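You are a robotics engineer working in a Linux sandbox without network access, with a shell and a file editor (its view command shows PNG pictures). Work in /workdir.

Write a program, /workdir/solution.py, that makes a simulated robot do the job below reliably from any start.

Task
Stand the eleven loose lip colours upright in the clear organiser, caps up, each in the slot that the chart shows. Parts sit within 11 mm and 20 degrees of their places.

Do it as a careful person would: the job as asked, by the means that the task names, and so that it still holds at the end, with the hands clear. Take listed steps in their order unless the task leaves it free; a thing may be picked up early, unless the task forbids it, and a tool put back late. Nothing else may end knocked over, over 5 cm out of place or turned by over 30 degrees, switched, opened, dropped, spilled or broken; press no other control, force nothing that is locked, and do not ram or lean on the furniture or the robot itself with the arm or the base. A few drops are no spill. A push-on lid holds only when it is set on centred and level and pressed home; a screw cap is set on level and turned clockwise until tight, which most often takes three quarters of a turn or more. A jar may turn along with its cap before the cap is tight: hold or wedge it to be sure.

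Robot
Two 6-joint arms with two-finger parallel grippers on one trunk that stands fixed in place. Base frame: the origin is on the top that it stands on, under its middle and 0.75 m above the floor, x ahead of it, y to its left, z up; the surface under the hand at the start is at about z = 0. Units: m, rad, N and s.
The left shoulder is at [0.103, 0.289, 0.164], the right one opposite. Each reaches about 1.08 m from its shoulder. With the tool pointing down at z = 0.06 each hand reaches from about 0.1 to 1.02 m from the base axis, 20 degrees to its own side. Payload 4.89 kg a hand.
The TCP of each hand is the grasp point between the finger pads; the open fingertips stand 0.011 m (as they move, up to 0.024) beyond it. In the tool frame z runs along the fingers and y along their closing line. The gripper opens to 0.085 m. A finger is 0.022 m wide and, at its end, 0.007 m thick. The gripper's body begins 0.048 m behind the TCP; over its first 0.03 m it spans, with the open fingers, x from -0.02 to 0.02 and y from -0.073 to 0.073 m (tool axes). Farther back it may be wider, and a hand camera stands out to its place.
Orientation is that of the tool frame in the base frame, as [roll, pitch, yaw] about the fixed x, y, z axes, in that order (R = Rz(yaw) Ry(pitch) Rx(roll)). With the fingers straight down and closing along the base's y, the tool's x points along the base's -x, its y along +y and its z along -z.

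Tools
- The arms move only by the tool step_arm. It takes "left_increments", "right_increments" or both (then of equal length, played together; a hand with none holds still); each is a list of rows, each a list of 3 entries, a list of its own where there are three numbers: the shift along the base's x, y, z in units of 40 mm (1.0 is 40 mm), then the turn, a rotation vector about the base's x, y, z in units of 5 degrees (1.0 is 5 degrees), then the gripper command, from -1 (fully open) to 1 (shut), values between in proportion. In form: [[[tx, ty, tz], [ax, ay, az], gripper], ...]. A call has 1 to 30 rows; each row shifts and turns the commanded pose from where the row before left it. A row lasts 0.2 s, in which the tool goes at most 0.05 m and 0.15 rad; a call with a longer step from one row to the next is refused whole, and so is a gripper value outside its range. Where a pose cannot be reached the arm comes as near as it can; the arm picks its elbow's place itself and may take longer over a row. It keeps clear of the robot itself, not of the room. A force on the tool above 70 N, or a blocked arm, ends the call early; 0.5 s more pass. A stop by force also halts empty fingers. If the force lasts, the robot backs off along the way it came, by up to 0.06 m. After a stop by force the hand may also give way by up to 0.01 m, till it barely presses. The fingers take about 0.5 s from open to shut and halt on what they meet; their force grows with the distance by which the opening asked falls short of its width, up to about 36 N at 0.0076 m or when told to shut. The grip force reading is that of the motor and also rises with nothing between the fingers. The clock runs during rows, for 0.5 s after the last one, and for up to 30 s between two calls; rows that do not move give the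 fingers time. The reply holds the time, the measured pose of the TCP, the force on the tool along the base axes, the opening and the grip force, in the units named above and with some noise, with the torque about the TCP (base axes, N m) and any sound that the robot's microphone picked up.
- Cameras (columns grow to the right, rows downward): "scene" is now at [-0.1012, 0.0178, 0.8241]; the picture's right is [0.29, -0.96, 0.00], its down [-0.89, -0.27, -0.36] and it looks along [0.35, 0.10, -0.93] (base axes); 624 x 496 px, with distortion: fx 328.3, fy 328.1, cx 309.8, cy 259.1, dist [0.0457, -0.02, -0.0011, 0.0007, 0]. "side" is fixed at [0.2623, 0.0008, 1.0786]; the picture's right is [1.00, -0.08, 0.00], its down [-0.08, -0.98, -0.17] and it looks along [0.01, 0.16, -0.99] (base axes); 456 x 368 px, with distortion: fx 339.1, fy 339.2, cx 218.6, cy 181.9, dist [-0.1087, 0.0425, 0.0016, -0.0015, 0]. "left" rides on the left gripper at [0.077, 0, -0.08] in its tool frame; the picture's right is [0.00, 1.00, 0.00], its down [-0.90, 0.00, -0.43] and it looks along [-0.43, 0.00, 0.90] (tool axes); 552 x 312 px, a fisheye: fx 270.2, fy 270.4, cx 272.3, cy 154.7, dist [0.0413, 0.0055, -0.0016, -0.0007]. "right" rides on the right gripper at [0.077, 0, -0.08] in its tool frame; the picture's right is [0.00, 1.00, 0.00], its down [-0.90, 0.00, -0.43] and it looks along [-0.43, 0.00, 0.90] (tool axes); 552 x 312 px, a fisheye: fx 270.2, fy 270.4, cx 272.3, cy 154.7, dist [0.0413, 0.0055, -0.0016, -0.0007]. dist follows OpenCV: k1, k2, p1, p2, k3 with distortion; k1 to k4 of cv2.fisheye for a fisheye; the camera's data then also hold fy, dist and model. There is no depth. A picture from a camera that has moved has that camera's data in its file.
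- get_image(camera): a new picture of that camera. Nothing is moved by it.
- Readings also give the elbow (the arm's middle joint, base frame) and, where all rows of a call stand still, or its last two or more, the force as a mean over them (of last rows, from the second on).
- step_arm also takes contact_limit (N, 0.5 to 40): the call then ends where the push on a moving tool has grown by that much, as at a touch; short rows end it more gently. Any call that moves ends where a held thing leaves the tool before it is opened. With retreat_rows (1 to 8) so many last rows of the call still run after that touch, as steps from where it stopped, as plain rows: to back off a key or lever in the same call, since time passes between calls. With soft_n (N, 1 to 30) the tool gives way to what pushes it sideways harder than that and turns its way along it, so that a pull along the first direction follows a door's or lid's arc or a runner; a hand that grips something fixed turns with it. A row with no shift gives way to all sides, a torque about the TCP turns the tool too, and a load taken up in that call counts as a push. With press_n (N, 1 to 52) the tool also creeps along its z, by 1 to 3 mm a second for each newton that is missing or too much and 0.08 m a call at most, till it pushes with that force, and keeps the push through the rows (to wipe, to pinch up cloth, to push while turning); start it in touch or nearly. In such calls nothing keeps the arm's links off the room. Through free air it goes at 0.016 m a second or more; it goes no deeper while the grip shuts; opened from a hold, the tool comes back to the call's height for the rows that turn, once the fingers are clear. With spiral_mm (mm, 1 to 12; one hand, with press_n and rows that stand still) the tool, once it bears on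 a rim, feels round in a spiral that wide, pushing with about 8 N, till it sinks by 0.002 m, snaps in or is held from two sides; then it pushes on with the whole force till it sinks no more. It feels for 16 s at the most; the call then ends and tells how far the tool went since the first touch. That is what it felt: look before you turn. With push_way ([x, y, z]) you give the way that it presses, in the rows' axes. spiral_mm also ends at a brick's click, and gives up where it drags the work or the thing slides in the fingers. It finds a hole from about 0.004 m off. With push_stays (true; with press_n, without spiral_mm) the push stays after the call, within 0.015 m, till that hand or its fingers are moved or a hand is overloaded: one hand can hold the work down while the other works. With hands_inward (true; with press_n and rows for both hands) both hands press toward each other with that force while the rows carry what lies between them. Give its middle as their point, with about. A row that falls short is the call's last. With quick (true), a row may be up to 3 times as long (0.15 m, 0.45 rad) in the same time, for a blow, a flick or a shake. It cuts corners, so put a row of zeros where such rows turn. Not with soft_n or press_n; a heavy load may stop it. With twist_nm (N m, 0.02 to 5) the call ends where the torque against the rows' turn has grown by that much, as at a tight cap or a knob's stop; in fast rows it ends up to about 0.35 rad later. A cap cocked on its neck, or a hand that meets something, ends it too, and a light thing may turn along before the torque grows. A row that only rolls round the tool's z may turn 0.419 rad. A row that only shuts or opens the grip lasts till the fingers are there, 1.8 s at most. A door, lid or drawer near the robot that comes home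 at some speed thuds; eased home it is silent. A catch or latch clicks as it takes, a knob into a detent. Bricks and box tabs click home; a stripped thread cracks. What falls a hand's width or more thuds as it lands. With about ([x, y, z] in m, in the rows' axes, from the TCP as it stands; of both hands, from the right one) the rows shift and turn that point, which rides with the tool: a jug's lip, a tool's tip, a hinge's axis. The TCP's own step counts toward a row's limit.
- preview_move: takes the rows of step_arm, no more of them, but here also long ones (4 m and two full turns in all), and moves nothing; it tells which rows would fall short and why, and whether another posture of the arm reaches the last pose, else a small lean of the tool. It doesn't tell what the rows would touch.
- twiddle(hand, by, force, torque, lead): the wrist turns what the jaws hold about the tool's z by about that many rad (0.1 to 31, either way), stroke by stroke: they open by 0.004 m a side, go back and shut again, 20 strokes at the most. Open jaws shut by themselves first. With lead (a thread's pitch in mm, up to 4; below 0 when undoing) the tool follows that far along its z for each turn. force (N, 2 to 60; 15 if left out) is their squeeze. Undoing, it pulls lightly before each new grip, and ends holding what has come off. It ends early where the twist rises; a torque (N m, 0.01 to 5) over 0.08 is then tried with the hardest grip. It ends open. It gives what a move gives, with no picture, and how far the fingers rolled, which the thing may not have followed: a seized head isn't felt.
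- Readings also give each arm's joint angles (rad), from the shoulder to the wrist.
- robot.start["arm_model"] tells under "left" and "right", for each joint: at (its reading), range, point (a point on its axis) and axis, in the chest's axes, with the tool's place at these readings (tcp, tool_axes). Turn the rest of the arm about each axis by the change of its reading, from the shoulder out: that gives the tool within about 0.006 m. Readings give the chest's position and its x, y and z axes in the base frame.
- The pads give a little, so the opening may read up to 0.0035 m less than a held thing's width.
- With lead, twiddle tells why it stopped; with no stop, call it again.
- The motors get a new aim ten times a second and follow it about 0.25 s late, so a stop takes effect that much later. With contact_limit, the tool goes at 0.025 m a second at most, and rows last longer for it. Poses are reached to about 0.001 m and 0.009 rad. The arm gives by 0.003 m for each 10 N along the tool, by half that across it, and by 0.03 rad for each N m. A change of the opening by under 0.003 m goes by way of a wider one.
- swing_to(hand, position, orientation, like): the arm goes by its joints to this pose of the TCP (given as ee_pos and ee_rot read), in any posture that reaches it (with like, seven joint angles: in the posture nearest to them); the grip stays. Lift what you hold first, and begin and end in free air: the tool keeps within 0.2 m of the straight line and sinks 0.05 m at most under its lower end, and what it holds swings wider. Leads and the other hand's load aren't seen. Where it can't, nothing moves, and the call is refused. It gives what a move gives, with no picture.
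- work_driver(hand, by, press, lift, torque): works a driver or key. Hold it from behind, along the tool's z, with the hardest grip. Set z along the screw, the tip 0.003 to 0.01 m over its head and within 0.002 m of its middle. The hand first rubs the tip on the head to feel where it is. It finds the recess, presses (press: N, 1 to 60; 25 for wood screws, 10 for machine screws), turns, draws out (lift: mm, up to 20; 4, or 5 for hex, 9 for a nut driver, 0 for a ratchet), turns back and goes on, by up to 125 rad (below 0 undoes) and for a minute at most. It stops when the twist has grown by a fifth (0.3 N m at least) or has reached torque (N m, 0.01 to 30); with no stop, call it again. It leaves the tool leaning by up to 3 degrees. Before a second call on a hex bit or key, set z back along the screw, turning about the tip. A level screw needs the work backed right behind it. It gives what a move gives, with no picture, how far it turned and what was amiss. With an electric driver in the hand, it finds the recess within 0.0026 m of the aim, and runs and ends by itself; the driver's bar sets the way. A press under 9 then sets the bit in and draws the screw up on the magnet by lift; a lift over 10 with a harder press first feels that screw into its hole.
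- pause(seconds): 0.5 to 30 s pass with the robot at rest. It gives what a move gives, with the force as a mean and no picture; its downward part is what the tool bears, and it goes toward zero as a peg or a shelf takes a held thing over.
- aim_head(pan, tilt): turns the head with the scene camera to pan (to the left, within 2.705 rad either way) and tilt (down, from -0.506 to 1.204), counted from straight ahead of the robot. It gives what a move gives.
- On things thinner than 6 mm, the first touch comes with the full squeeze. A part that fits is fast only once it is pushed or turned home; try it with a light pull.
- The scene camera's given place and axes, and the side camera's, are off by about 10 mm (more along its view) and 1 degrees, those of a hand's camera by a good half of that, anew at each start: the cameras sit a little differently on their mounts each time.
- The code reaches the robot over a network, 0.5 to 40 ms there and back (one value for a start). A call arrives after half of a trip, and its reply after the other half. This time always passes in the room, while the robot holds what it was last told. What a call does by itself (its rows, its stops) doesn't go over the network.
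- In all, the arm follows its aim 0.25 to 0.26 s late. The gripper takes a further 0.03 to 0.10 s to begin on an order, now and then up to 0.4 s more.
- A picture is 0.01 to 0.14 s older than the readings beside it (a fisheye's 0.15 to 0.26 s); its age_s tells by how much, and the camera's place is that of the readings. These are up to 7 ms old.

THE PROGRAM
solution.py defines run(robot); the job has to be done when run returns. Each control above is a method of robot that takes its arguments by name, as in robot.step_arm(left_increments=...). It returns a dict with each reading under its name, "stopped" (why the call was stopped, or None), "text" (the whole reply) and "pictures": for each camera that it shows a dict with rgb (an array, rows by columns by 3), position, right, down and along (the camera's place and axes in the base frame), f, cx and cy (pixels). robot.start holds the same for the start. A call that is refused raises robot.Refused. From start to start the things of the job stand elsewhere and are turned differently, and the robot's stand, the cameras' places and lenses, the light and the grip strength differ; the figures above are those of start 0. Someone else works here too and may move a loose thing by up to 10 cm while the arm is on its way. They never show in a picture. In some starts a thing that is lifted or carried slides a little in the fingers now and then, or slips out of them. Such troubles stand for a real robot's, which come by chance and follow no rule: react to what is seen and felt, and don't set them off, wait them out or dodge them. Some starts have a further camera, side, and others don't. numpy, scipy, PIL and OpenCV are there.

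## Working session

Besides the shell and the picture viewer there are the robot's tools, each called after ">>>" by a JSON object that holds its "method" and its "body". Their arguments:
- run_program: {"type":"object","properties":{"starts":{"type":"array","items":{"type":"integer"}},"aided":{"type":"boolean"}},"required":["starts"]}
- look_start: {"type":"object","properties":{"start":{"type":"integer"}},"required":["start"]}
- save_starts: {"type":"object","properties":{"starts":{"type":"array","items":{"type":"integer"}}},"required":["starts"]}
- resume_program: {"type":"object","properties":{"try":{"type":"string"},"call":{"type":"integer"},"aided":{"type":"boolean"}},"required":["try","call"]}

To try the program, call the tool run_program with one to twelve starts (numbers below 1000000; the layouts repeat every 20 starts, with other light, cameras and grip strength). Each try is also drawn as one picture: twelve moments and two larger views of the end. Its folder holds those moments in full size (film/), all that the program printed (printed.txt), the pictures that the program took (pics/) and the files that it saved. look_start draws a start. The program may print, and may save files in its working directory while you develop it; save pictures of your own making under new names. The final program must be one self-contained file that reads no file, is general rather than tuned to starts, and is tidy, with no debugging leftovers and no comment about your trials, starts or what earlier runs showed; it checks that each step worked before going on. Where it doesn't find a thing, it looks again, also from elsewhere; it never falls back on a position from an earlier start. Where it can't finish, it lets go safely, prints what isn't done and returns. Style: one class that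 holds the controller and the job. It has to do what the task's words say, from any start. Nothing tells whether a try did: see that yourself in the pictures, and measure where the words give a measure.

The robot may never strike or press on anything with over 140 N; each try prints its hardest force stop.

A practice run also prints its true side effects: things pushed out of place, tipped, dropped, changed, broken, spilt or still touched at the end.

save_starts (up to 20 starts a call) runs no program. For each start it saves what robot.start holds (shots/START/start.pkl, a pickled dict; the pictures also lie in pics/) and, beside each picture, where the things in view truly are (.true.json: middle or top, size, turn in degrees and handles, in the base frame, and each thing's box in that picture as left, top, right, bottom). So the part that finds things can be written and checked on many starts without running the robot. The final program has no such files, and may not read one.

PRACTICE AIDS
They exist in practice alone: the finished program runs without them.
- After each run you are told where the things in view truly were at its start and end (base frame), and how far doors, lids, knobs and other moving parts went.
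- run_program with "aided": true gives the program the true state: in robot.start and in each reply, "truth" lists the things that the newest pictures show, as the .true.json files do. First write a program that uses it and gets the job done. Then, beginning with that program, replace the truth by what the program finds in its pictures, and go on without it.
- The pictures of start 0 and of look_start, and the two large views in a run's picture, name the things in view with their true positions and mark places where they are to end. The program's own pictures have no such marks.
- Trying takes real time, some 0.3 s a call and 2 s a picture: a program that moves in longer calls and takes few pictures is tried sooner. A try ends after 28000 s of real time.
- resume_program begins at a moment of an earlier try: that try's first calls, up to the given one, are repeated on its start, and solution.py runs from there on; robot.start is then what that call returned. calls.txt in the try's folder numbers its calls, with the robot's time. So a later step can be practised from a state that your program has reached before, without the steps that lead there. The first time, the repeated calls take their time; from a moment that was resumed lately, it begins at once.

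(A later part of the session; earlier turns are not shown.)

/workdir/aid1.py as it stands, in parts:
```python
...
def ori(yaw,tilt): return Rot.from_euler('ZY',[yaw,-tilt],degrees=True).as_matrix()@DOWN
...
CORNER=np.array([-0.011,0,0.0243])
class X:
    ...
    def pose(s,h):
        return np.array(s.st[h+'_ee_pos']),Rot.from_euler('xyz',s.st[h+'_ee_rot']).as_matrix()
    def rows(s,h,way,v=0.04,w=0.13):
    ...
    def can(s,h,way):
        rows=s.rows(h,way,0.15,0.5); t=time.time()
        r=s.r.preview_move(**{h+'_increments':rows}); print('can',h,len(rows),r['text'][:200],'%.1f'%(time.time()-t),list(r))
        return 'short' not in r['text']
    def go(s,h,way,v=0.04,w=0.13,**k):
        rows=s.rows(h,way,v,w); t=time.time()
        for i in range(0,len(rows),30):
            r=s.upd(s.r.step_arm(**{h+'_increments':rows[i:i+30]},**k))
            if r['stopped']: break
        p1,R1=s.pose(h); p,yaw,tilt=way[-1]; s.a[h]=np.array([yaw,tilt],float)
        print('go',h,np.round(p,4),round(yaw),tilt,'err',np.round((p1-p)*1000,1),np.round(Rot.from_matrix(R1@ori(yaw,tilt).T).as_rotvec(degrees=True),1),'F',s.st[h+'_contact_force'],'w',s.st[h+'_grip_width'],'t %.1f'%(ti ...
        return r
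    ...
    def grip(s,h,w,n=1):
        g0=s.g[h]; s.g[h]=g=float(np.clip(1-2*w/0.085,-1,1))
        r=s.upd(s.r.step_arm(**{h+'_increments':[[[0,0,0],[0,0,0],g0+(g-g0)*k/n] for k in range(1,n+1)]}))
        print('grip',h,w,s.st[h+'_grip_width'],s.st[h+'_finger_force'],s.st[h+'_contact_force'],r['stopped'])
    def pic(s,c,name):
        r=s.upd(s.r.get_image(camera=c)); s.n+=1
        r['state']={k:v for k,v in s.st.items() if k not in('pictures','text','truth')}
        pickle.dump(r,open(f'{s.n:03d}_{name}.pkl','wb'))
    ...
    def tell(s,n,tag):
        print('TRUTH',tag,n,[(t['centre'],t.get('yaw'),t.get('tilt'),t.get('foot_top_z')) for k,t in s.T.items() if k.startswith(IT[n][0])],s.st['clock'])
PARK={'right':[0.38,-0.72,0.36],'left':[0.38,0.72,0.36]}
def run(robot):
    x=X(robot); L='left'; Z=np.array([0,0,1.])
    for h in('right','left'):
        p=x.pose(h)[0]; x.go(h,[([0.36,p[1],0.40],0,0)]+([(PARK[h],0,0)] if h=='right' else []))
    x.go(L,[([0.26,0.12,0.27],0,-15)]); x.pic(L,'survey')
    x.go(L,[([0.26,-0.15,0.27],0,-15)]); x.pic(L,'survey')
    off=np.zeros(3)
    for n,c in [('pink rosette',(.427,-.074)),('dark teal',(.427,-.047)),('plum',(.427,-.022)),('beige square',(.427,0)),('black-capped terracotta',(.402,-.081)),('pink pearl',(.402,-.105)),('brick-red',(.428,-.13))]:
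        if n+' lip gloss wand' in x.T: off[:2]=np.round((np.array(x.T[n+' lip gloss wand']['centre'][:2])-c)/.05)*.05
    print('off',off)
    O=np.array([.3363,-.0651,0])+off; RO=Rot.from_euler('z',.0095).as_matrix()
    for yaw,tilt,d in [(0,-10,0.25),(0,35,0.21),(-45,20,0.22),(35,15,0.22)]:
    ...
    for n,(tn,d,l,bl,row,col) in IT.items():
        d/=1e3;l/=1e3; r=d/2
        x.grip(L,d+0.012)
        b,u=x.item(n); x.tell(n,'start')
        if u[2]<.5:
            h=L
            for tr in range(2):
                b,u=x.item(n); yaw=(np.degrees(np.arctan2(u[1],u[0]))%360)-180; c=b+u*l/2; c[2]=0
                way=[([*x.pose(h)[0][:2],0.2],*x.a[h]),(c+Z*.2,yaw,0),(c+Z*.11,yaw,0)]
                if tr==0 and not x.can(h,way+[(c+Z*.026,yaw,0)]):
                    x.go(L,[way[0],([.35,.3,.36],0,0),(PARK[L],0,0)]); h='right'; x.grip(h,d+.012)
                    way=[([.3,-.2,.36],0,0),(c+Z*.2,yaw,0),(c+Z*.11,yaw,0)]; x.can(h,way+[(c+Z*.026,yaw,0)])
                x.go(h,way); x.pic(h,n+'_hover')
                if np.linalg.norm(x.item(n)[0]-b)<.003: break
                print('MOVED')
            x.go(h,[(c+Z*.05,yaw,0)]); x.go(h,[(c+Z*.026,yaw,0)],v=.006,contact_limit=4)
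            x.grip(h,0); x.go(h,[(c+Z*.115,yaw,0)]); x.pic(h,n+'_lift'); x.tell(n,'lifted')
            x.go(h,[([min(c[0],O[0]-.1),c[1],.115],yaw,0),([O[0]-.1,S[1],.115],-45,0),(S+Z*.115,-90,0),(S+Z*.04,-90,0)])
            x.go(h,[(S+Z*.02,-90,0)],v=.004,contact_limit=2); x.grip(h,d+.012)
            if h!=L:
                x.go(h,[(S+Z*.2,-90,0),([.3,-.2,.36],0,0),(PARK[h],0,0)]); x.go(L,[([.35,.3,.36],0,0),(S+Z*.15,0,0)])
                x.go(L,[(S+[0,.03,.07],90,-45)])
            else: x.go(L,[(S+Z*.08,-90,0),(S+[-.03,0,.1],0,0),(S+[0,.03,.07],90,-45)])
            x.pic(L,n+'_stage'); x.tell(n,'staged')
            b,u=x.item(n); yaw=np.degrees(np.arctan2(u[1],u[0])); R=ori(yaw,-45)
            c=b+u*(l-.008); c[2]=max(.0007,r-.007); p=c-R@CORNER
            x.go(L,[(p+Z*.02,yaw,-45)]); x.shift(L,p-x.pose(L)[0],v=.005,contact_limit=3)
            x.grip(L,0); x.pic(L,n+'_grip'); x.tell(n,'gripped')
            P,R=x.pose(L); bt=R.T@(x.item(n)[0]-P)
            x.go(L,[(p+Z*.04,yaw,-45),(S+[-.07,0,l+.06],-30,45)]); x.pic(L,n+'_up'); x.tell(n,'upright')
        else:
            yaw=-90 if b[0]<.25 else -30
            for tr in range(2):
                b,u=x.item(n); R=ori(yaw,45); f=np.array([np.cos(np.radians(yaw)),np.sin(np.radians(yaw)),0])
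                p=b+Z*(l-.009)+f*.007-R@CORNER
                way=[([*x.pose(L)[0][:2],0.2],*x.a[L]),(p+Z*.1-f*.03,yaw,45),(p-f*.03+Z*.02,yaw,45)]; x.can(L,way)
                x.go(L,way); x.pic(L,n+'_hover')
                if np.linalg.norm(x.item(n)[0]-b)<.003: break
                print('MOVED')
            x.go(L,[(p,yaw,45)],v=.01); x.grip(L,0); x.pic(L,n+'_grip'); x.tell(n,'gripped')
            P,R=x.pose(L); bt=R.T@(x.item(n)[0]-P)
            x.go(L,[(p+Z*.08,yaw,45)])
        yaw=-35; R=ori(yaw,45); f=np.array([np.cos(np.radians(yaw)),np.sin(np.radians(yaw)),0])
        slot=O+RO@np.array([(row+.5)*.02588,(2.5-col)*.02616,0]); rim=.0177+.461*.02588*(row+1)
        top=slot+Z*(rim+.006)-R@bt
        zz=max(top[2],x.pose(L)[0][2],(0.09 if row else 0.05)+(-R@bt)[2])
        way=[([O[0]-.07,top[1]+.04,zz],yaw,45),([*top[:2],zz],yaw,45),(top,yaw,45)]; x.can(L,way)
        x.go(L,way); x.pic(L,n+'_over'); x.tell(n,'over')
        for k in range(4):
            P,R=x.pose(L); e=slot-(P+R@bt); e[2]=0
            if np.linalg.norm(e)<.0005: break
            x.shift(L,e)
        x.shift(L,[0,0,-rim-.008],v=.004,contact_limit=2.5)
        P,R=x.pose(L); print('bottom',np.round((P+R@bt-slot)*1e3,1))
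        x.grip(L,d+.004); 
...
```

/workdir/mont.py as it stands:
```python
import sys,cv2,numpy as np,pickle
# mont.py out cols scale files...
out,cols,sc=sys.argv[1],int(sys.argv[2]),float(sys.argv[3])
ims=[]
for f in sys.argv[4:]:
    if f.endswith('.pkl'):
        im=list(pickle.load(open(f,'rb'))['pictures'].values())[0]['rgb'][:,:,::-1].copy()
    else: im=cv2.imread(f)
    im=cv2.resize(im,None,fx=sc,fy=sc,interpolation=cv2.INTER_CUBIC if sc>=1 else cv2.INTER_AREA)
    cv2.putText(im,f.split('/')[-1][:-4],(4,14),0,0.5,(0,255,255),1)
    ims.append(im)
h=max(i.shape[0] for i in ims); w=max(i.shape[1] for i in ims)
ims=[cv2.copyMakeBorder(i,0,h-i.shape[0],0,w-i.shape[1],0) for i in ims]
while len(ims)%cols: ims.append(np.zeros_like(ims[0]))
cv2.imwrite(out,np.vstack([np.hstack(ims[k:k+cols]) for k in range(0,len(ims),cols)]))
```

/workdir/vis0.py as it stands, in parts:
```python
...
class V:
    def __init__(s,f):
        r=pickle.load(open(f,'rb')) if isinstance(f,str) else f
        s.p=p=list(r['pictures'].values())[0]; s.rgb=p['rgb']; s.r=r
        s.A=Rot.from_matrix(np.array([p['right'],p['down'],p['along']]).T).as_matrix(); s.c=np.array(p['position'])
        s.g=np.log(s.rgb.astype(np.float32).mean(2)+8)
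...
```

>>> {"method": "run_program", "body": {"starts": [0], "aided": true}}

```text
start 0: the program crashed; ended at 25 s after 21 calls; force stops 0; side effects: none; picture: runs/006_start0/film.png
truly, at the start (base frame, m): slim nude lip gloss middle [0.263, -0.059, 0.007], turned -83.0 degrees; coral lip gloss middle [0.273, -0.154, 0.007], turned -78.0 degrees; spare mauve lip gloss middle [0.226, 0.137, 0.008], turned -103.0 degrees; rose lip gloss middle [0.243, 0.231, 0.007], turned -79.0 degrees; grey lip gloss middle [0.273, 0.089, 0.008], turned -81.0 degrees; lilac lip gloss middle [0.226, -0.218, 0.008], turned -109.0 degrees; black lipstick middle [0.215, 0.032, 0.014], turned 130.0 degrees; blush pink lip gloss middle [0.244, -0.101, 0.009], turned -89.0 degrees; yellow lip gloss middle [0.23, 0.285, 0.011], turned -98.0 degrees; spare cherry lip gloss middle [0.258, -0.014, 0.008], turned -83.0 degrees; red and white lipstick middle [0.336, 0.19, 0.015], turned -33.0 degrees; pink rosette lip gloss wand middle [0.427, -0.074, 0.102], turned -90.0 degrees; dark teal lip gloss wand middle [0.427, -0.047, 0.103], turned -90.0 degrees; plum lip gloss wand middle [0.427, -0.022, 0.103], turned -90.0 degrees; brick-red lip gloss wand middle [0.428, -0.13, 0.095], turned -90.0 degrees; beige square lip gloss wand middle [0.427, 0.0, 0.103], turned -90.0 degrees
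truly, at the end (base frame, m): slim nude lip gloss middle [0.263, -0.059, 0.007], turned -83.0 degrees; coral lip gloss middle [0.273, -0.154, 0.007], turned -78.0 degrees; spare mauve lip gloss middle [0.226, 0.137, 0.008], turned -103.0 degrees; rose lip gloss middle [0.243, 0.231, 0.007], turned -79.0 degrees; grey lip gloss middle [0.273, 0.089, 0.008], turned -81.0 degrees; lilac lip gloss middle [0.226, -0.218, 0.008], turned -109.0 degrees; black lipstick middle [0.215, 0.032, 0.014], turned 130.0 degrees; blush pink lip gloss middle [0.244, -0.101, 0.009], turned -89.0 degrees; yellow lip gloss middle [0.23, 0.285, 0.011], turned -98.0 degrees; spare cherry lip gloss middle [0.258, -0.014, 0.008], turned -83.0 degrees; red and white lipstick middle [0.336, 0.19, 0.015], turned -33.0 degrees; red and white lipstick cap middle [0.336, 0.19, 0.052], turned -33.0 degrees; rose lip gloss wand middle [0.221, 0.226, 0.007], turned -79.0 degrees; grey lip gloss wand middle [0.24, 0.084, 0.008], turned -81.0 degrees; spare mauve lip gloss wand middle [0.202, 0.142, 0.008], turned -103.0 degrees; black lipstick cap middle [0.215, 0.032, 0.049], turned 130.0 degrees
go right [ 0.38 -0.72  0.36] 0 0 err [ 0.  -0.2 -0.4] [ 0.3 -0.  -0. ] F [-0.3, -0.2, -0.8] w 0.0852 t 3.9 
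go left [0.36   0.4305 0.4   ] 0 0 err [-1.4  0.3  0.8] [-0.  -0.1 -0. ] F [0.4, -0.6, -0.1] w 0.0849 t 2.5 
go left [0.26 0.12 0.27] 0 -15 err [ 1.1 -0.8 -1.5] [0.3 0.1 0.1] F [0.4, -0.3, 0.3] w 0.0849 t 2.2 
go left [ 0.26 -0.15  0.27] 0 -15 err [-1.6  0.2  2.5] [ 0.  -0.1 -0.4] F [-0.8, -0.5, 0.5] w 0.0849 t 2.0 
off [0. 0. 0.]
go left [ 0.3716 -0.0651  0.1788] 0 -10 err [-0.2  0.3 -2.2] [-0.5  0.6  0.2] F [0.0, -0.4, 0.0] w 0.0849 t 1.3 
go left [ 0.3025 -0.0651  0.1122] 0 35 err [1.6 0.9 1.3] [ 0.1 -0.4  0.4] F [0.0, 0.8, -0.2] w 0.0849 t 2.0 
go left [ 0.3359 -0.0247  0.1355] -45 20 err [-0.1 -0.9  0.2] [-0.3  0.   0. ] F [-0.8, -0.6, 0.5] w 0.0849 t 2.2 
go left [ 0.3372 -0.0925  0.1401] 35 15 err [-0.4  0.2 -2. ] [ 0.3 -0.1 -0.2] F [-0.6, -0.8, 0.2] w 0.0849 t 2.2 
go left [0.3363 0.1349 0.3   ] 0 30 err [-2.5 -1.1  0.4] [-0.2  0.5 -0.2] F [-0.2, -0.3, 0.2] w 0.0849 t 2.0 
grip left 0.032 0.0323 0.1 [-0.3, 0.4, -0.2] None
TRUTH start redwhite [([0.336, 0.19, 0.015], -33.0, 0, [0.0, 0.03]), ([0.336, 0.19, 0.052], -33.0, 0, [0.031, 0.073])] 22.7
can left 4 left hand would fall short: row 3, 4 (row 3: the arm would meet the robot's body; short by 0.029 m and 0.175 rad; no clear posture reaches the last pose from here; it does with the tool turned by [-0. 0.9 ['stopped', 'text', 'left hand would fall short', 'truth', 'pictures']
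go left [0.2945 0.214  0.0934] -30 45 err [ 13.6 -23.8  87.9] [1.8 3.8 8.9] F [-0.2, 0.1, -0.3] w 0.0323 t 2.0 
Traceback (most recent call last):
  File "solution.py", line 114, in run
    x.go(L,[(p,yaw,45)],v=.01); x.grip(L,0); x.pic(L,n+'_grip'); x.tell(n,'gripped')
    ~~~~^^^^^^^^^^^^^^^^^^^^^^
  File "solution.py", line 36, in go
    r=s.upd(s.r.step_arm(**{h+'_increments':rows[i:i+30]},**k))
            ~~~~~~~~~~~~^^^^^^^^^^^^^^^^^^^^^^^^^^^^^^^^^^^^^^
Refused: row 1 steps farther than a row can; nothing moved
```

```bash
cd /workdir; sed -n '1,/^PARK/p' aid1.py > solution.py; cat >> solution.py <<'E'
def run(robot):
    x=X(robot); L='left'; Z=np.array([0,0,1.])
    for h in('right','left'):
        p=x.pose(h)[0]; x.go(h,[([0.36,p[1],0.40],0,0)]+([([0.3,-0.85,0.36],0,0)] if h=='right' else []))
    x.go(L,[([0.33,0.05,0.22],0,0)]); print(x.st['right_joint angles'])
    def ok(h,way):
        r=robot.preview_move(**{h+'_increments':x.rows(h,way,0.15,0.5)})
        if 'short' not in r['text']: return '.'
        t=r['text']; ok.why.add(t[t.find(': ',t.find('('))+2:t.find(';')]); return '#' if 'body' in t else 'o'
    ok.why=set()
    ys=[.32,.28,.24,.2,.16,.08,0,-.2,-.26,-.3,-.34]
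    for yaw in (0,-180):
        print('M vertical yaw',yaw,ys)
        for xx in (.12,.16,.2,.24): print('M',xx,' '.join(ok(L,[([xx,y,.14],yaw,0),([xx,y,.026],yaw,0)]) for y in ys))
    ys=[.2,.16,.12,.08]
    print('M stage yaw 90/ 110',ys)
    for yaw in (90,110):
      for xx in (.30,.34): print('M',xx,' '.join(ok(L,[([xx,y,.1],yaw,-45),([xx,y,.025],yaw,-45)]) for y in ys))
    ys=[.1,.06,.02,-.1,-.23]
    for yaw in (-45,-30,0,30):
        print('M place yaw',yaw,ys)
        for xx in (.25,.285,.33): print('M',xx,' '.join(ok(L,[([xx,y,.2],yaw,45),([xx,y,.075],yaw,45)]) for y in ys))
    print('M',ok.why)
E
```

```text
(no output)
```

>>> {"method": "run_program", "body": {"starts": [0]}}

```text
start 0: the program ran to its end; ended at 15 s after 167 calls; force stops 0; side effects: none; picture: runs/007_start0/film.png
truly, at the start (base frame, m): slim nude lip gloss middle [0.263, -0.059, 0.007], turned -83.0 degrees; coral lip gloss middle [0.273, -0.154, 0.007], turned -78.0 degrees; spare mauve lip gloss middle [0.226, 0.137, 0.008], turned -103.0 degrees; rose lip gloss middle [0.243, 0.231, 0.007], turned -79.0 degrees; grey lip gloss middle [0.273, 0.089, 0.008], turned -81.0 degrees; lilac lip gloss middle [0.226, -0.218, 0.008], turned -109.0 degrees; black lipstick middle [0.215, 0.032, 0.014], turned 130.0 degrees; blush pink lip gloss middle [0.244, -0.101, 0.009], turned -89.0 degrees; yellow lip gloss middle [0.23, 0.285, 0.011], turned -98.0 degrees; spare cherry lip gloss middle [0.258, -0.014, 0.008], turned -83.0 degrees; red and white lipstick middle [0.336, 0.19, 0.015], turned -33.0 degrees; pink rosette lip gloss wand middle [0.427, -0.074, 0.102], turned -90.0 degrees; dark teal lip gloss wand middle [0.427, -0.047, 0.103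], turned -90.0 degrees; plum lip gloss wand middle [0.427, -0.022, 0.103], turned -90.0 degrees; brick-red lip gloss wand middle [0.428, -0.13, 0.095], turned -90.0 degrees; beige square lip gloss wand middle [0.427, 0.0, 0.103], turned -90.0 degrees
truly, at the end (base frame, m): slim nude lip gloss middle [0.263, -0.059, 0.007], turned -83.0 degrees; coral lip gloss middle [0.273, -0.154, 0.007], turned -78.0 degrees; spare mauve lip gloss middle [0.226, 0.137, 0.008], turned -103.0 degrees; rose lip gloss middle [0.243, 0.231, 0.007], turned -79.0 degrees; grey lip gloss middle [0.273, 0.089, 0.008], turned -81.0 degrees; lilac lip gloss middle [0.226, -0.218, 0.008], turned -109.0 degrees; black lipstick middle [0.215, 0.032, 0.014], turned 130.0 degrees; blush pink lip gloss middle [0.244, -0.101, 0.009], turned -89.0 degrees; yellow lip gloss middle [0.23, 0.285, 0.011], turned -98.0 degrees; spare cherry lip gloss middle [0.258, -0.014, 0.008], turned -83.0 degrees; red and white lipstick middle [0.336, 0.19, 0.015], turned -33.0 degrees; beige square lip gloss wand middle [0.427, 0.0, 0.103], turned -90.0 degrees; square dusty pink lip gloss wand middle [0.401, -0.001, 0.079], turned -90.0 degrees; plum lip gloss wand middle [0.427, -0.022, 0.103], turned -90.0 degrees; square mauve-pink lip gloss wand middle [0.401, -0.027, 0.078], turned -90.0 degrees; dark teal lip gloss wand middle [0.427, -0.047, 0.103], turned -90.0 degrees
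go right [ 0.3  -0.85  0.36] 0 0 err [2.  0.9 0.2] [-0. -0.  0.] F [0.4, 0.1, 0.1] w 0.0852 t 5.0 
go left [0.36   0.4309 0.4   ] 0 0 err [-1.7 -0.1  0.9] [ 0.  -0.3  0. ] F [0.3, 0.0, 0.1] w 0.0849 t 2.2 
go left [0.33 0.05 0.22] 0 0 err [ 0.2 -0.3  1.4] [ 0.2  0.2 -0. ] F [0.0, 0.0, 0.7] w 0.0849 t 2.8 
[-1.333, -0.042, 0.0, 1.578, 1.534, 1.571, -1.332]
M vertical yaw 0 [0.32, 0.28, 0.24, 0.2, 0.16, 0.08, 0, -0.2, -0.26, -0.3, -0.34]
M 0.12 # # # # . . . . o o o
M 0.16 # # # # . . . . o o o
M 0.2 # # # . . . . . o o o
M 0.24 # # . . . . . . o o o
M vertical yaw -180 [0.32, 0.28, 0.24, 0.2, 0.16, 0.08, 0, -0.2, -0.26, -0.3, -0.34]
M 0.12 # # # # . . . . o o o
M 0.16 # # # # . . . . o o o
M 0.2 o o # . . . . . o o o
M 0.24 o o . . . . . . o o o
M stage yaw 90/ 110 [0.2, 0.16, 0.12, 0.08]
M 0.3 # # # .
M 0.34 . . . .
M 0.3 # # # #
M 0.34 # # # .
M place yaw -45 [0.1, 0.06, 0.02, -0.1, -0.23]
M 0.25 # # . . .
M 0.285 # . . . .
M 0.33 # . . . .
M place yaw -30 [0.1, 0.06, 0.02, -0.1, -0.23]
M 0.25 # . . . .
M 0.285 # . . . .
M 0.33 . . . . .
M place yaw 0 [0.1, 0.06, 0.02, -0.1, -0.23]
M 0.25 . . . . o
M 0.285 . . . . .
M 0.33 . . . . .
M place yaw 30 [0.1, 0.06, 0.02, -0.1, -0.23]
M 0.25 . . . . o
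M 0.285 . . . . o
M 0.33 . . . . o
M {"the arm would meet the robot's body", 'joint 6 at its end (1 is at the shoulder)', 'the arm would meet the other arm'}
```

```bash
cd /workdir; sed -n '1,/^PARK/p' aid1.py > solution.py; cat >> solution.py <<'E'
def run(robot):
    x=X(robot)
    for pan in (-1.5,-2.6,2.6,1.5):
        robot.aim_head(pan=pan,tilt=0.6); x.pic('scene','room')
E
```

```text
(no output)
```

>>> {"method": "run_program", "body": {"starts": [0]}}

```text
start 0: the program ran to its end; ended at 10 s after 8 calls; force stops 0; side effects: none; picture: runs/008_start0/film.png
truly, at the start (base frame, m): slim nude lip gloss middle [0.263, -0.059, 0.007], turned -83.0 degrees; coral lip gloss middle [0.273, -0.154, 0.007], turned -78.0 degrees; spare mauve lip gloss middle [0.226, 0.137, 0.008], turned -103.0 degrees; rose lip gloss middle [0.243, 0.231, 0.007], turned -79.0 degrees; grey lip gloss middle [0.273, 0.089, 0.008], turned -81.0 degrees; lilac lip gloss middle [0.226, -0.218, 0.008], turned -109.0 degrees; black lipstick middle [0.215, 0.032, 0.014], turned 130.0 degrees; blush pink lip gloss middle [0.244, -0.101, 0.009], turned -89.0 degrees; yellow lip gloss middle [0.23, 0.285, 0.011], turned -98.0 degrees; spare cherry lip gloss middle [0.258, -0.014, 0.008], turned -83.0 degrees; red and white lipstick middle [0.336, 0.19, 0.015], turned -33.0 degrees; pink rosette lip gloss wand middle [0.427, -0.074, 0.102], turned -90.0 degrees; dark teal lip gloss wand middle [0.427, -0.047, 0.103], turned -90.0 degrees; plum lip gloss wand middle [0.427, -0.022, 0.103], turned -90.0 degrees; brick-red lip gloss wand middle [0.428, -0.13, 0.095], turned -90.0 degrees; beige square lip gloss wand middle [0.427, 0.0, 0.103], turned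 -90.0 degrees
truly, at the end (base frame, m): slim nude lip gloss middle [0.263, -0.059, 0.007], turned -83.0 degrees; coral lip gloss middle [0.273, -0.154, 0.007], turned -78.0 degrees; spare mauve lip gloss middle [0.226, 0.137, 0.008], turned -103.0 degrees; rose lip gloss middle [0.243, 0.231, 0.007], turned -79.0 degrees; grey lip gloss middle [0.273, 0.089, 0.008], turned -81.0 degrees; lilac lip gloss middle [0.226, -0.218, 0.008], turned -109.0 degrees; black lipstick middle [0.215, 0.032, 0.014], turned 130.0 degrees; blush pink lip gloss middle [0.244, -0.101, 0.009], turned -89.0 degrees; yellow lip gloss middle [0.23, 0.285, 0.011], turned -98.0 degrees; spare cherry lip gloss middle [0.258, -0.014, 0.008], turned -83.0 degrees; red and white lipstick middle [0.336, 0.19, 0.015], turned -33.0 degrees; pink rosette lip gloss wand middle [0.427, -0.074, 0.102], turned -90.0 degrees; dark teal lip gloss wand middle [0.427, -0.047, 0.103], turned -90.0 degrees; plum lip gloss wand middle [0.427, -0.022, 0.103], turned -90.0 degrees; brick-red lip gloss wand middle [0.428, -0.13, 0.095], turned -90.0 degrees; beige square lip gloss wand middle [0.427, 0.0, 0.103], turned -90.0 degrees
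```

```bash
cd /workdir; python3 mont.py tmp/a.png 2 0.9 runs/008_start0/*room.pkl
```

```text
(no output)
```

View /workdir/tmp/a.png

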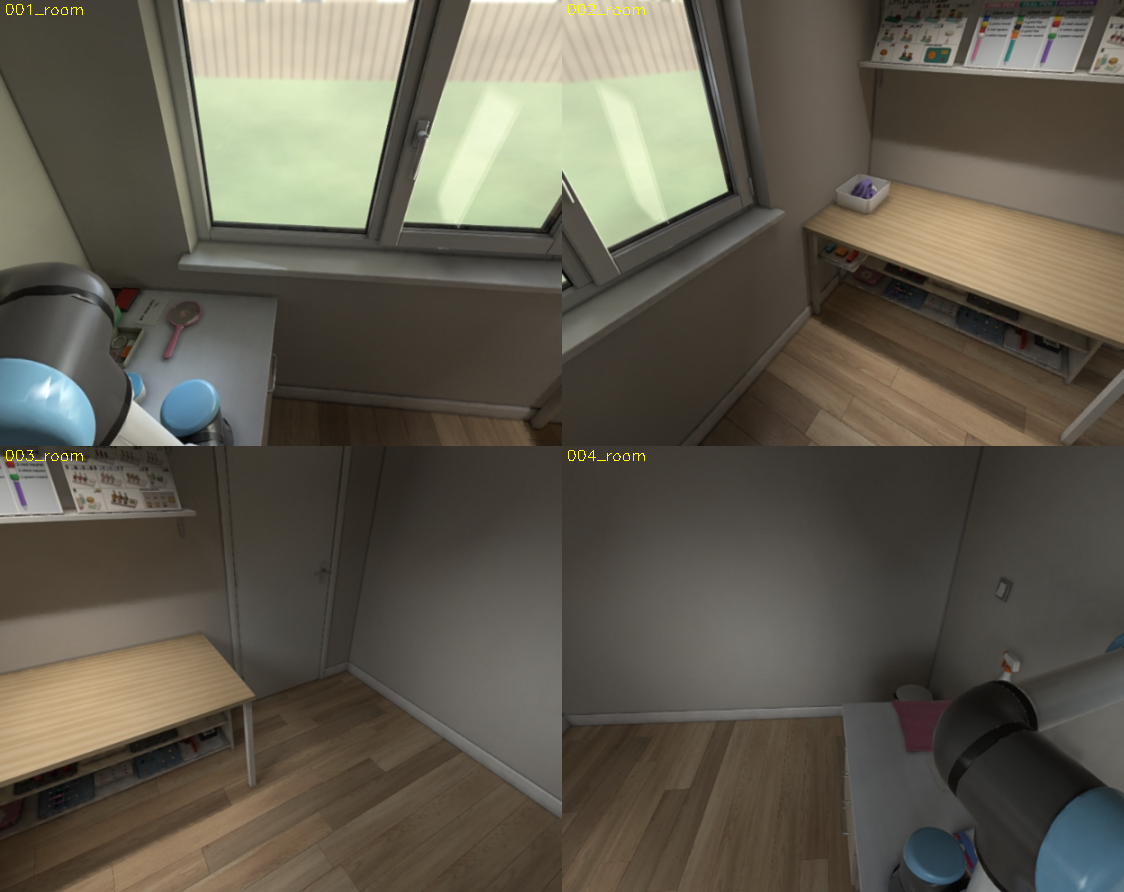

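```bash
cd /workdir; python3 - <<'E'
import pickle,glob,numpy as np
p=pickle.load(open('runs/008_start0/001_room.pkl','rb'))['pictures']['scene']
for uv,z in [((275,298),0),((180,265),.15),((520,290),.15)]:
    d=p['along']+p['right']*(uv[0]/.9-p['cx'])/p['f']+p['down']*(uv[1]/.9-p['cy'])/p['f']
    print(p['position']+d*(z-p['position'][2])/d[2])
s=open('aid1.py').read()
s=s.replace("PARK={'right':[0.38,-0.72,0.36],'left':[0.38,0.72,0.36]}","""def park(h):
    k=1 if h=='left' else -1
    return [([.36,.42*k,.36],0,0),([.27,.68*k,.33],30*k,0),([.06,.75*k,.30],60*k,0),([-.15,.71*k,.30],90*k,0),([-.38,.70*k,.30],90*k,0)]""")
s=s.replace("([(PARK[h],0,0)] if h=='right' else [])","(park(h) if h=='right' else [])")
s=s.replace("x.go(L,[way[0],([.35,.3,.36],0,0),(PARK[L],0,0)]); h='right'; x.grip(h,d+.012)","x.go(L,[way[0],([.33,.1,.3],0,0)]+park(L)); h='right'; x.go(h,park(h)[::-1]); x.grip(h,d+.012)")
s=s.replace("x.go(h,[(S+Z*.2,-90,0),([.3,-.2,.36],0,0),(PARK[h],0,0)]); x.go(L,[([.35,.3,.36],0,0),(S+Z*.15,0,0)])","x.go(h,[(S+Z*.2,-105,0),([.3,-.1,.33],0,0)]+park(h)); x.go(L,park(L)[::-1]+[(S+Z*.15,0,0)])")
s=s.replace("(S+Z*.115,-90,0),(S+Z*.04,-90,0)","(S+Z*.115,-105,0),(S+Z*.04,-105,0)").replace("(S+Z*.02,-90,0)","(S+Z*.02,-105,0)").replace("(S+Z*.08,-90,0)","(S+Z*.08,-105,0)").replace("(S+[0,.03,.07],90,-45)","(S+[0.008,.03,.07],75,-45)")
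s=s.replace("(S+[-.07,0,l+.06],-30,45)","(S+[-.06,-.05,l+.04],0,45)")
s=s.replace("""            yaw=-90 if b[0]<.25 else -30
""","""            for yaw in ([-90,-60,90] if b[0]<.22 else [])+[-30,0,30,60,90,110]:
                R=ori(yaw,45); f=np.array([np.cos(np.radians(yaw)),np.sin(np.radians(yaw)),0]); p=b+Z*(l-.009)+f*.007-R@CORNER
                if x.can(L,[([*x.pose(L)[0][:2],0.2],*x.a[L]),(p+Z*.1-f*.03,yaw,45),(p-f*.03+Z*.02,yaw,45),(p,yaw,45)]): break
""").replace("(p-f*.03+Z*.02,yaw,45)]; x.can(L,way)","(p-f*.03+Z*.02,yaw,45)]")
s=s.replace("x.go(L,[(p+Z*.08,yaw,45)])","x.go(L,[(p+Z*.08,yaw,45),(O+[-.05,.1,.16],0,45)]); x.pic(L,n+'_up'); x.tell(n,'upright')")
s=s.replace("[O[0]-.07,top[1]+.04,zz]","[O[0]-.05,min(top[1]+.04,.04),zz]")
s=s.replace("way=[([*x.pose(h)[0][:2],0.2],*x.a[h]),","way=[([*x.pose(h)[0][:2],0.18],*x.a[h]),").replace("(c+Z*.2,yaw,0),(c+Z*.11,yaw,0)","(c+Z*.18,yaw,0),(c+Z*.11,yaw,0)")
open('aid1.py','w').write(s)
E
cp aid1.py solution.py
```

```text
[-0.07950488 -0.92122509  0.        ]
[ 0.27721714 -0.92098648  0.15      ]
[-0.91800014 -0.87540686  0.15      ]
```

>>> {"method": "run_program", "body": {"starts": [0], "aided": true}}

```text
start 0: the program crashed; ended at 270 s after 199 calls; force stops 0; side effects: none; picture: runs/009_start0/film.png
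truly, at the start (base frame, m): slim nude lip gloss middle [0.263, -0.059, 0.007], turned -83.0 degrees; coral lip gloss middle [0.273, -0.154, 0.007], turned -78.0 degrees; spare mauve lip gloss middle [0.226, 0.137, 0.008], turned -103.0 degrees; rose lip gloss middle [0.243, 0.231, 0.007], turned -79.0 degrees; grey lip gloss middle [0.273, 0.089, 0.008], turned -81.0 degrees; lilac lip gloss middle [0.226, -0.218, 0.008], turned -109.0 degrees; black lipstick middle [0.215, 0.032, 0.014], turned 130.0 degrees; blush pink lip gloss middle [0.244, -0.101, 0.009], turned -89.0 degrees; yellow lip gloss middle [0.23, 0.285, 0.011], turned -98.0 degrees; spare cherry lip gloss middle [0.258, -0.014, 0.008], turned -83.0 degrees; red and white lipstick middle [0.336, 0.19, 0.015], turned -33.0 degrees; pink rosette lip gloss wand middle [0.427, -0.074, 0.102], turned -90.0 degrees; dark teal lip gloss wand middle [0.427, -0.047, 0.103], turned -90.0 degrees; plum lip gloss wand middle [0.427, -0.022, 0.103], turned -90.0 degrees; brick-red lip gloss wand middle [0.428, -0.13, 0.095], turned -90.0 degrees; beige square lip gloss wand middle [0.427, 0.0, 0.103], turned -90.0 degrees
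truly, at the end (base frame, m): slim nude lip gloss middle [0.263, -0.059, 0.007], turned -83.0 degrees; coral lip gloss middle [0.273, -0.154, 0.007], turned -78.0 degrees; spare mauve lip gloss middle [0.226, 0.136, 0.008], turned -104.0 degrees; rose lip gloss middle [0.242, 0.147, 0.007], turned -104.0 degrees; grey lip gloss middle [0.376, -0.103, 0.03], turned 56.0 degrees; lilac lip gloss middle [0.377, -0.131, 0.044], turned 57.0 degrees; black lipstick middle [0.348, 0.001, 0.017], turned 10.0 degrees; blush pink lip gloss middle [0.349, -0.024, 0.033], turned 55.0 degrees; yellow lip gloss middle [0.349, -0.051, 0.032], turned 53.0 degrees; spare cherry lip gloss middle [0.258, -0.014, 0.008], turned -83.0 degrees; red and white lipstick middle [0.35, -0.131, 0.018], turned -98.0 degrees; rose lip gloss wand middle [0.219, 0.152, 0.007], turned -104.0 degrees; spare mauve lip gloss wand middle [0.202, 0.142, 0.008], turned -104.0 degrees; black lipstick cap middle [0.348, 0.001, 0.052], turned 10.0 degrees; spare cherry lip gloss wand middle [0.234, -0.017, 0.008], turned -83.0 degrees; blush pink lip gloss wand middle [0.349, -0.024, 0.052], turned 55.0 degrees
truly, parts that move: powder compact lid turns from 0 (shut) to 100 (open) degrees: 0.1 at the start, 0.1 to 0.1 on the way, 0.1 at the end
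.6] [0.3617, -0.0928, 0.1062] F [-0.3, -0.2, 0.4] w 0.0162 stopped in row 12 (left hand): the force on the tool changed by as much as was asked; the 
bottom [ 0.3 -0.   7.8]
grip left 0.021 0.0214 0.1 [-0.7, 0.1, 0.1] None
shift [-16.4  11.5  20. ] [0.3446, -0.0807, 0.1256] F [0.4, -0.3, 0.3] w 0.0217 
shift [-16.4  11.5  20. ] [0.3287, -0.069, 0.146] F [0.2, 0.1, 0.1] w 0.0217 
TRUTH placed grey [([0.376, -0.103, 0.03], 56.0, 0, [0.008, 0.052]), ([0.376, -0.103, 0.064], 56.0, 0, [0.022, 0.105])] 258.6
slot [ 0.37549102 -0.10396944  0.        ]
grip left 0.025 0.0251 0.0 [-0.3, -0.1, -0.4] None
TRUTH start rose [([0.243, 0.231, 0.007], -79.0, 90, [0.0, 0.013]), ([0.221, 0.226, 0.007], -79.0, 90, [0.0, 0.013])] 259.9
can left 6 every row is in reach 0.2 ['stopped', 'text', 'every row is in reach', 'truth', 'pictures']
go left [0.231  0.2287 0.11  ] 11 0 err [ 0.4 -1.4  1. ] [-0.  -0.  -0.1] F [-0.1, 0.6, 0.0] w 0.0251 t 2.3 
go left [0.231  0.2287 0.05  ] 11 0 err [-0.3  1.  -0.5] [-0.  -0.  -0.1] F [-0.6, -0.5, 0.6] w 0.0254 t 0.9 
go left [0.231  0.2287 0.026 ] 11 0 err [-1.1 -1.2  0.2] [-0.  -0.1  0.4] F [-0.9, 0.4, 1.2] w 0.0252 t 1.6 
grip left 0 0.0132 35.9 [0.2, -0.2, 0.6] None
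go left [0.231  0.2287 0.115 ] 11 0 err [ 0.6 -0.1 -0.9] [ 0.1  0.1 -0. ] F [-0.6, 0.1, -0.6] w 0.0132 t 2.1 
TRUTH lifted rose [([0.245, 0.231, 0.094], -79.0, 90, [0.087, 0.101]), ([0.222, 0.227, 0.094], -79.0, 90, [0.087, 0.101])] 267.4
SOUND ['heard: thud']
go left [0.3863 0.1249 0.04  ] -105 0 err [-150.8   13.7   76.1] [ 0.3 -0.2 66.6] F [-0.4, 0.5, 0.4] w 0.0 t 3.6 stopped in row 10 (left hand): the held thing left the tool; the commanded pose is now the
Traceback (most recent call last):
  File "solution.py", line 95, in run
    x.go(h,[(S+Z*.02,-105,0)],v=.004,contact_limit=2); x.grip(h,d+.012)
    ~~~~^^^^^^^^^^^^^^^^^^^^^^^^^^^^^^^^^^^^^^^^^^^^^
  File "solution.py", line 36, in go
    r=s.upd(s.r.step_arm(**{h+'_increments':rows[i:i+30]},**k))
            ~~~~~~~~~~~~^^^^^^^^^^^^^^^^^^^^^^^^^^^^^^^^^^^^^^
Refused: row 1 steps farther than a row can; nothing moved
```

```bash
cd /workdir; grep -E "^(TRUTH (gripped|over|placed)|bottom|slot|SOUND|MOVED|grip left 0 |grip right 0 )" runs/009_start0/printed.txt | cut -c1-170; grep -B12 "TRUTH gripped lilac" runs/009_start0/printed.txt | cut -c1-150; python3 mont.py tmp/a.png 4 0.87 runs/009_start0/*{yellow,lilac}*.pkl runs/009_start0/*grey_{over,placed}.pkl
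```

```text
grip left 0 0.0212 35.8 [-0.3, 0.6, 0.4] None
TRUTH gripped redwhite [([0.336, 0.19, 0.015], -33.0, 1, [0.0, 0.031]), ([0.336, 0.191, 0.052], -33.0, 1, [0.03, 0.073])] 31.9
TRUTH over redwhite [([0.348, -0.129, 0.051], -98.0, 1, [0.036, 0.067]), ([0.349, -0.129, 0.088], -98.0, 1, [0.066, 0.109])] 36.3
bottom [ 0.4 -1.1  3.1]
TRUTH placed redwhite [([0.35, -0.131, 0.018], -98.0, 0, [0.003, 0.033]), ([0.35, -0.131, 0.055], -98.0, 0, [0.034, 0.076])] 43.3
slot [ 0.34986071 -0.13037412  0.        ]
grip right 0 0.0215 36.1 [-0.4, -0.3, -0.2] None
grip left 0 0.0215 35.9 [-0.2, 0.0, 0.6] None
TRUTH gripped yellow [([0.383, 0.114, 0.011], 164.0, 90, [0.0, 0.022]), ([0.388, 0.134, 0.011], 164.0, 90, [0.0, 0.022])] 104.8
TRUTH over yellow [([0.349, -0.053, 0.063], 53.0, 1, [0.033, 0.092]), ([0.349, -0.053, 0.084], 53.0, 1, [0.051, 0.116])] 111.2
bottom [-0.1  0.5  3.4]
TRUTH placed yellow [([0.349, -0.051, 0.032], 54.0, 0, [0.003, 0.061]), ([0.349, -0.051, 0.053], 54.0, 0, [0.021, 0.085])] 120.1
slot [ 0.34911516 -0.05189766  0.        ]
grip left 0 0.0174 35.5 [-0.2, 0.1, -0.7] None
grip left 0 0.0169 36.0 [-0.1, -0.4, 0.4] None
TRUTH gripped blush [([0.384, 0.114, 0.009], 166.0, 90, [0.0, 0.018]), ([0.389, 0.133, 0.009], 166.0, 90, [0.0, 0.018])] 145.6
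TRUTH over blush [([0.349, -0.025, 0.065], 55.0, 1, [0.034, 0.095]), ([0.349, -0.025, 0.084], 55.0, 1, [0.053, 0.115])] 151.9
bottom [-0.2  0.4  2.7]
TRUTH placed blush [([0.349, -0.024, 0.033], 55.0, 0, [0.003, 0.063]), ([0.349, -0.024, 0.052], 55.0, 0, [0.022, 0.083])] 157.8
slot [ 0.34886664 -0.02573884  0.        ]
grip left 0 0.0194 36.0 [-0.3, 0.3, 1.6] None
TRUTH gripped black [([0.215, 0.032, 0.014], 130.0, 0, [0.0, 0.028]), ([0.215, 0.032, 0.049], 130.0, 0, [0.028, 0.069])] 166.0
TRUTH over black [([0.348, 0.0, 0.049], 5.0, 1, [0.035, 0.063]), ([0.348, 0.0, 0.083], 5.0, 1, [0.062, 0.104])] 171.9
bottom [-0.4  1.8 24.5]
TRUTH placed black [([0.348, 0.001, 0.017], 10.0, 0, [0.003, 0.031]), ([0.348, 0.001, 0.052], 10.0, 0, [0.031, 0.072])] 177.4
slot [0.34861813 0.00041998 0.        ]
grip left 0 0.0172 36.1 [-0.9, 0.0, 0.0] None
grip left 0 0.0184 35.8 [0.6, -0.5, 0.4] None
TRUTH gripped lilac [([0.383, 0.11, 0.008], 164.0, 89, [-0.001, 0.018]), ([0.39, 0.132, 0.009], 164.0, 89, [-0.001, 0.019])] 202.3
TRUTH over lilac [([0.375, -0.131, 0.083], 57.0, 2, [0.047, 0.119]), ([0.374, -0.131, 0.106], 57.0, 2, [0.068, 0.143])] 209.1
bottom [ 1.1 -0.8  7.6]
TRUTH placed lilac [([0.377, -0.131, 0.044], 57.0, 0, [0.008, 0.08]), ([0.377, -0.131, 0.067], 57.0, 0, [0.03, 0.103])] 218.7
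slot [ 0.37573954 -0.13012826  0.        ]
grip left 0 0.0163 35.2 [0.3, 0.4, 0.2] None
grip left 0 0.0162 35.9 [-1.3, -0.2, 0.8] None
TRUTH gripped grey [([0.381, 0.1, 0.008], 165.0, 90, [0.0, 0.017]), ([0.389, 0.133, 0.008], 165.0, 90, [0.0, 0.017])] 244.2
TRUTH over grey [([0.375, -0.103, 0.07], 56.0, 0, [0.048, 0.092]), ([0.375, -0.103, 0.103], 56.0, 0, [0.062, 0.145])] 250.9
bottom [ 0.3 -0.   7.8]
TRUTH placed grey [([0.376, -0.103, 0.03], 56.0, 0, [0.008, 0.052]), ([0.376, -0.103, 0.064], 56.0, 0, [0.022, 0.105])] 258.6
slot [ 0.37549102 -0.10396944  0.        ]
grip left 0 0.0132 35.9 [0.2, -0.2, 0.6] None
SOUND ['heard: thud']
go left [ 0.2118 -0.2131  0.026 ] -19 0 err [-2.2  0.4  0.7] [-0.2  0.2  0.2] F [-0.3, 0.3, -0.6] w 0.0293 t 1.8 
grip left 0 0.0172 36.1 [-0.9, 0.0, 0.0] None
go left [ 0.2118 -0.2131  0.115 ] -19 0 err [-0.3 -1.   0.1] [ 0.2 -0.2 -0.2] F [0.1, -0.5, -0.4] w 0.0172 t 1.9 
TRUTH lifted lilac [([0.228, -0.22, 0.097], -109.0, 89, [0.087, 0.106]), ([0.206, -0.212, 0.097], -109.0, 89, [0.087, 0.107])] 185.7
go left [0.3863 0.1249 0.04  ] -105 0 err [-0.5  1.7 -1.8] [-0.1  0.1  0. ] F [-0.1, 0.2, 0.0] w 0.0172 t 6.5 
go left [0.3863 0.1249 0.02  ] -105 0 err [1.4 0.4 7.5] [-0.1 -0.1  0. ] F [0.6, -0.2, -0.4] w 0.0172 t 2.3 stopped in row 5 (left hand): the force on
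grip left 0.029 0.0288 0.1 [-0.1, -0.7, 0.3] None
go left [0.3943 0.1549 0.07  ] 75 -45 err [0.6 0.5 1.6] [-0.2  0.1 -0.1] F [-0.1, -0.6, 0.4] w 0.0288 t 6.0 
TRUTH staged lilac [([0.383, 0.111, 0.008], 165.0, 89, [-0.001, 0.018]), ([0.389, 0.133, 0.009], 165.0, 89, [-0.001, 0.019])] 199.3
go left [0.4004 0.1761 0.0465] 75 -45 err [-1.1  0.4 -0.4] [-0.3  0.1  0.3] F [-0.7, -0.1, 0.6] w 0.0288 t 1.0 
shift [  1.1  -0.4 -19.6] [0.4021, 0.1763, 0.0254] F [-0.5, -0.3, -1.0] w 0.0288 
grip left 0 0.0184 35.8 [0.6, -0.5, 0.4] None
TRUTH gripped lilac [([0.383, 0.11, 0.008], 164.0, 89, [-0.001, 0.018]), ([0.39, 0.132, 0.009], 164.0, 89, [-0.001, 0.019])] 202.3
```

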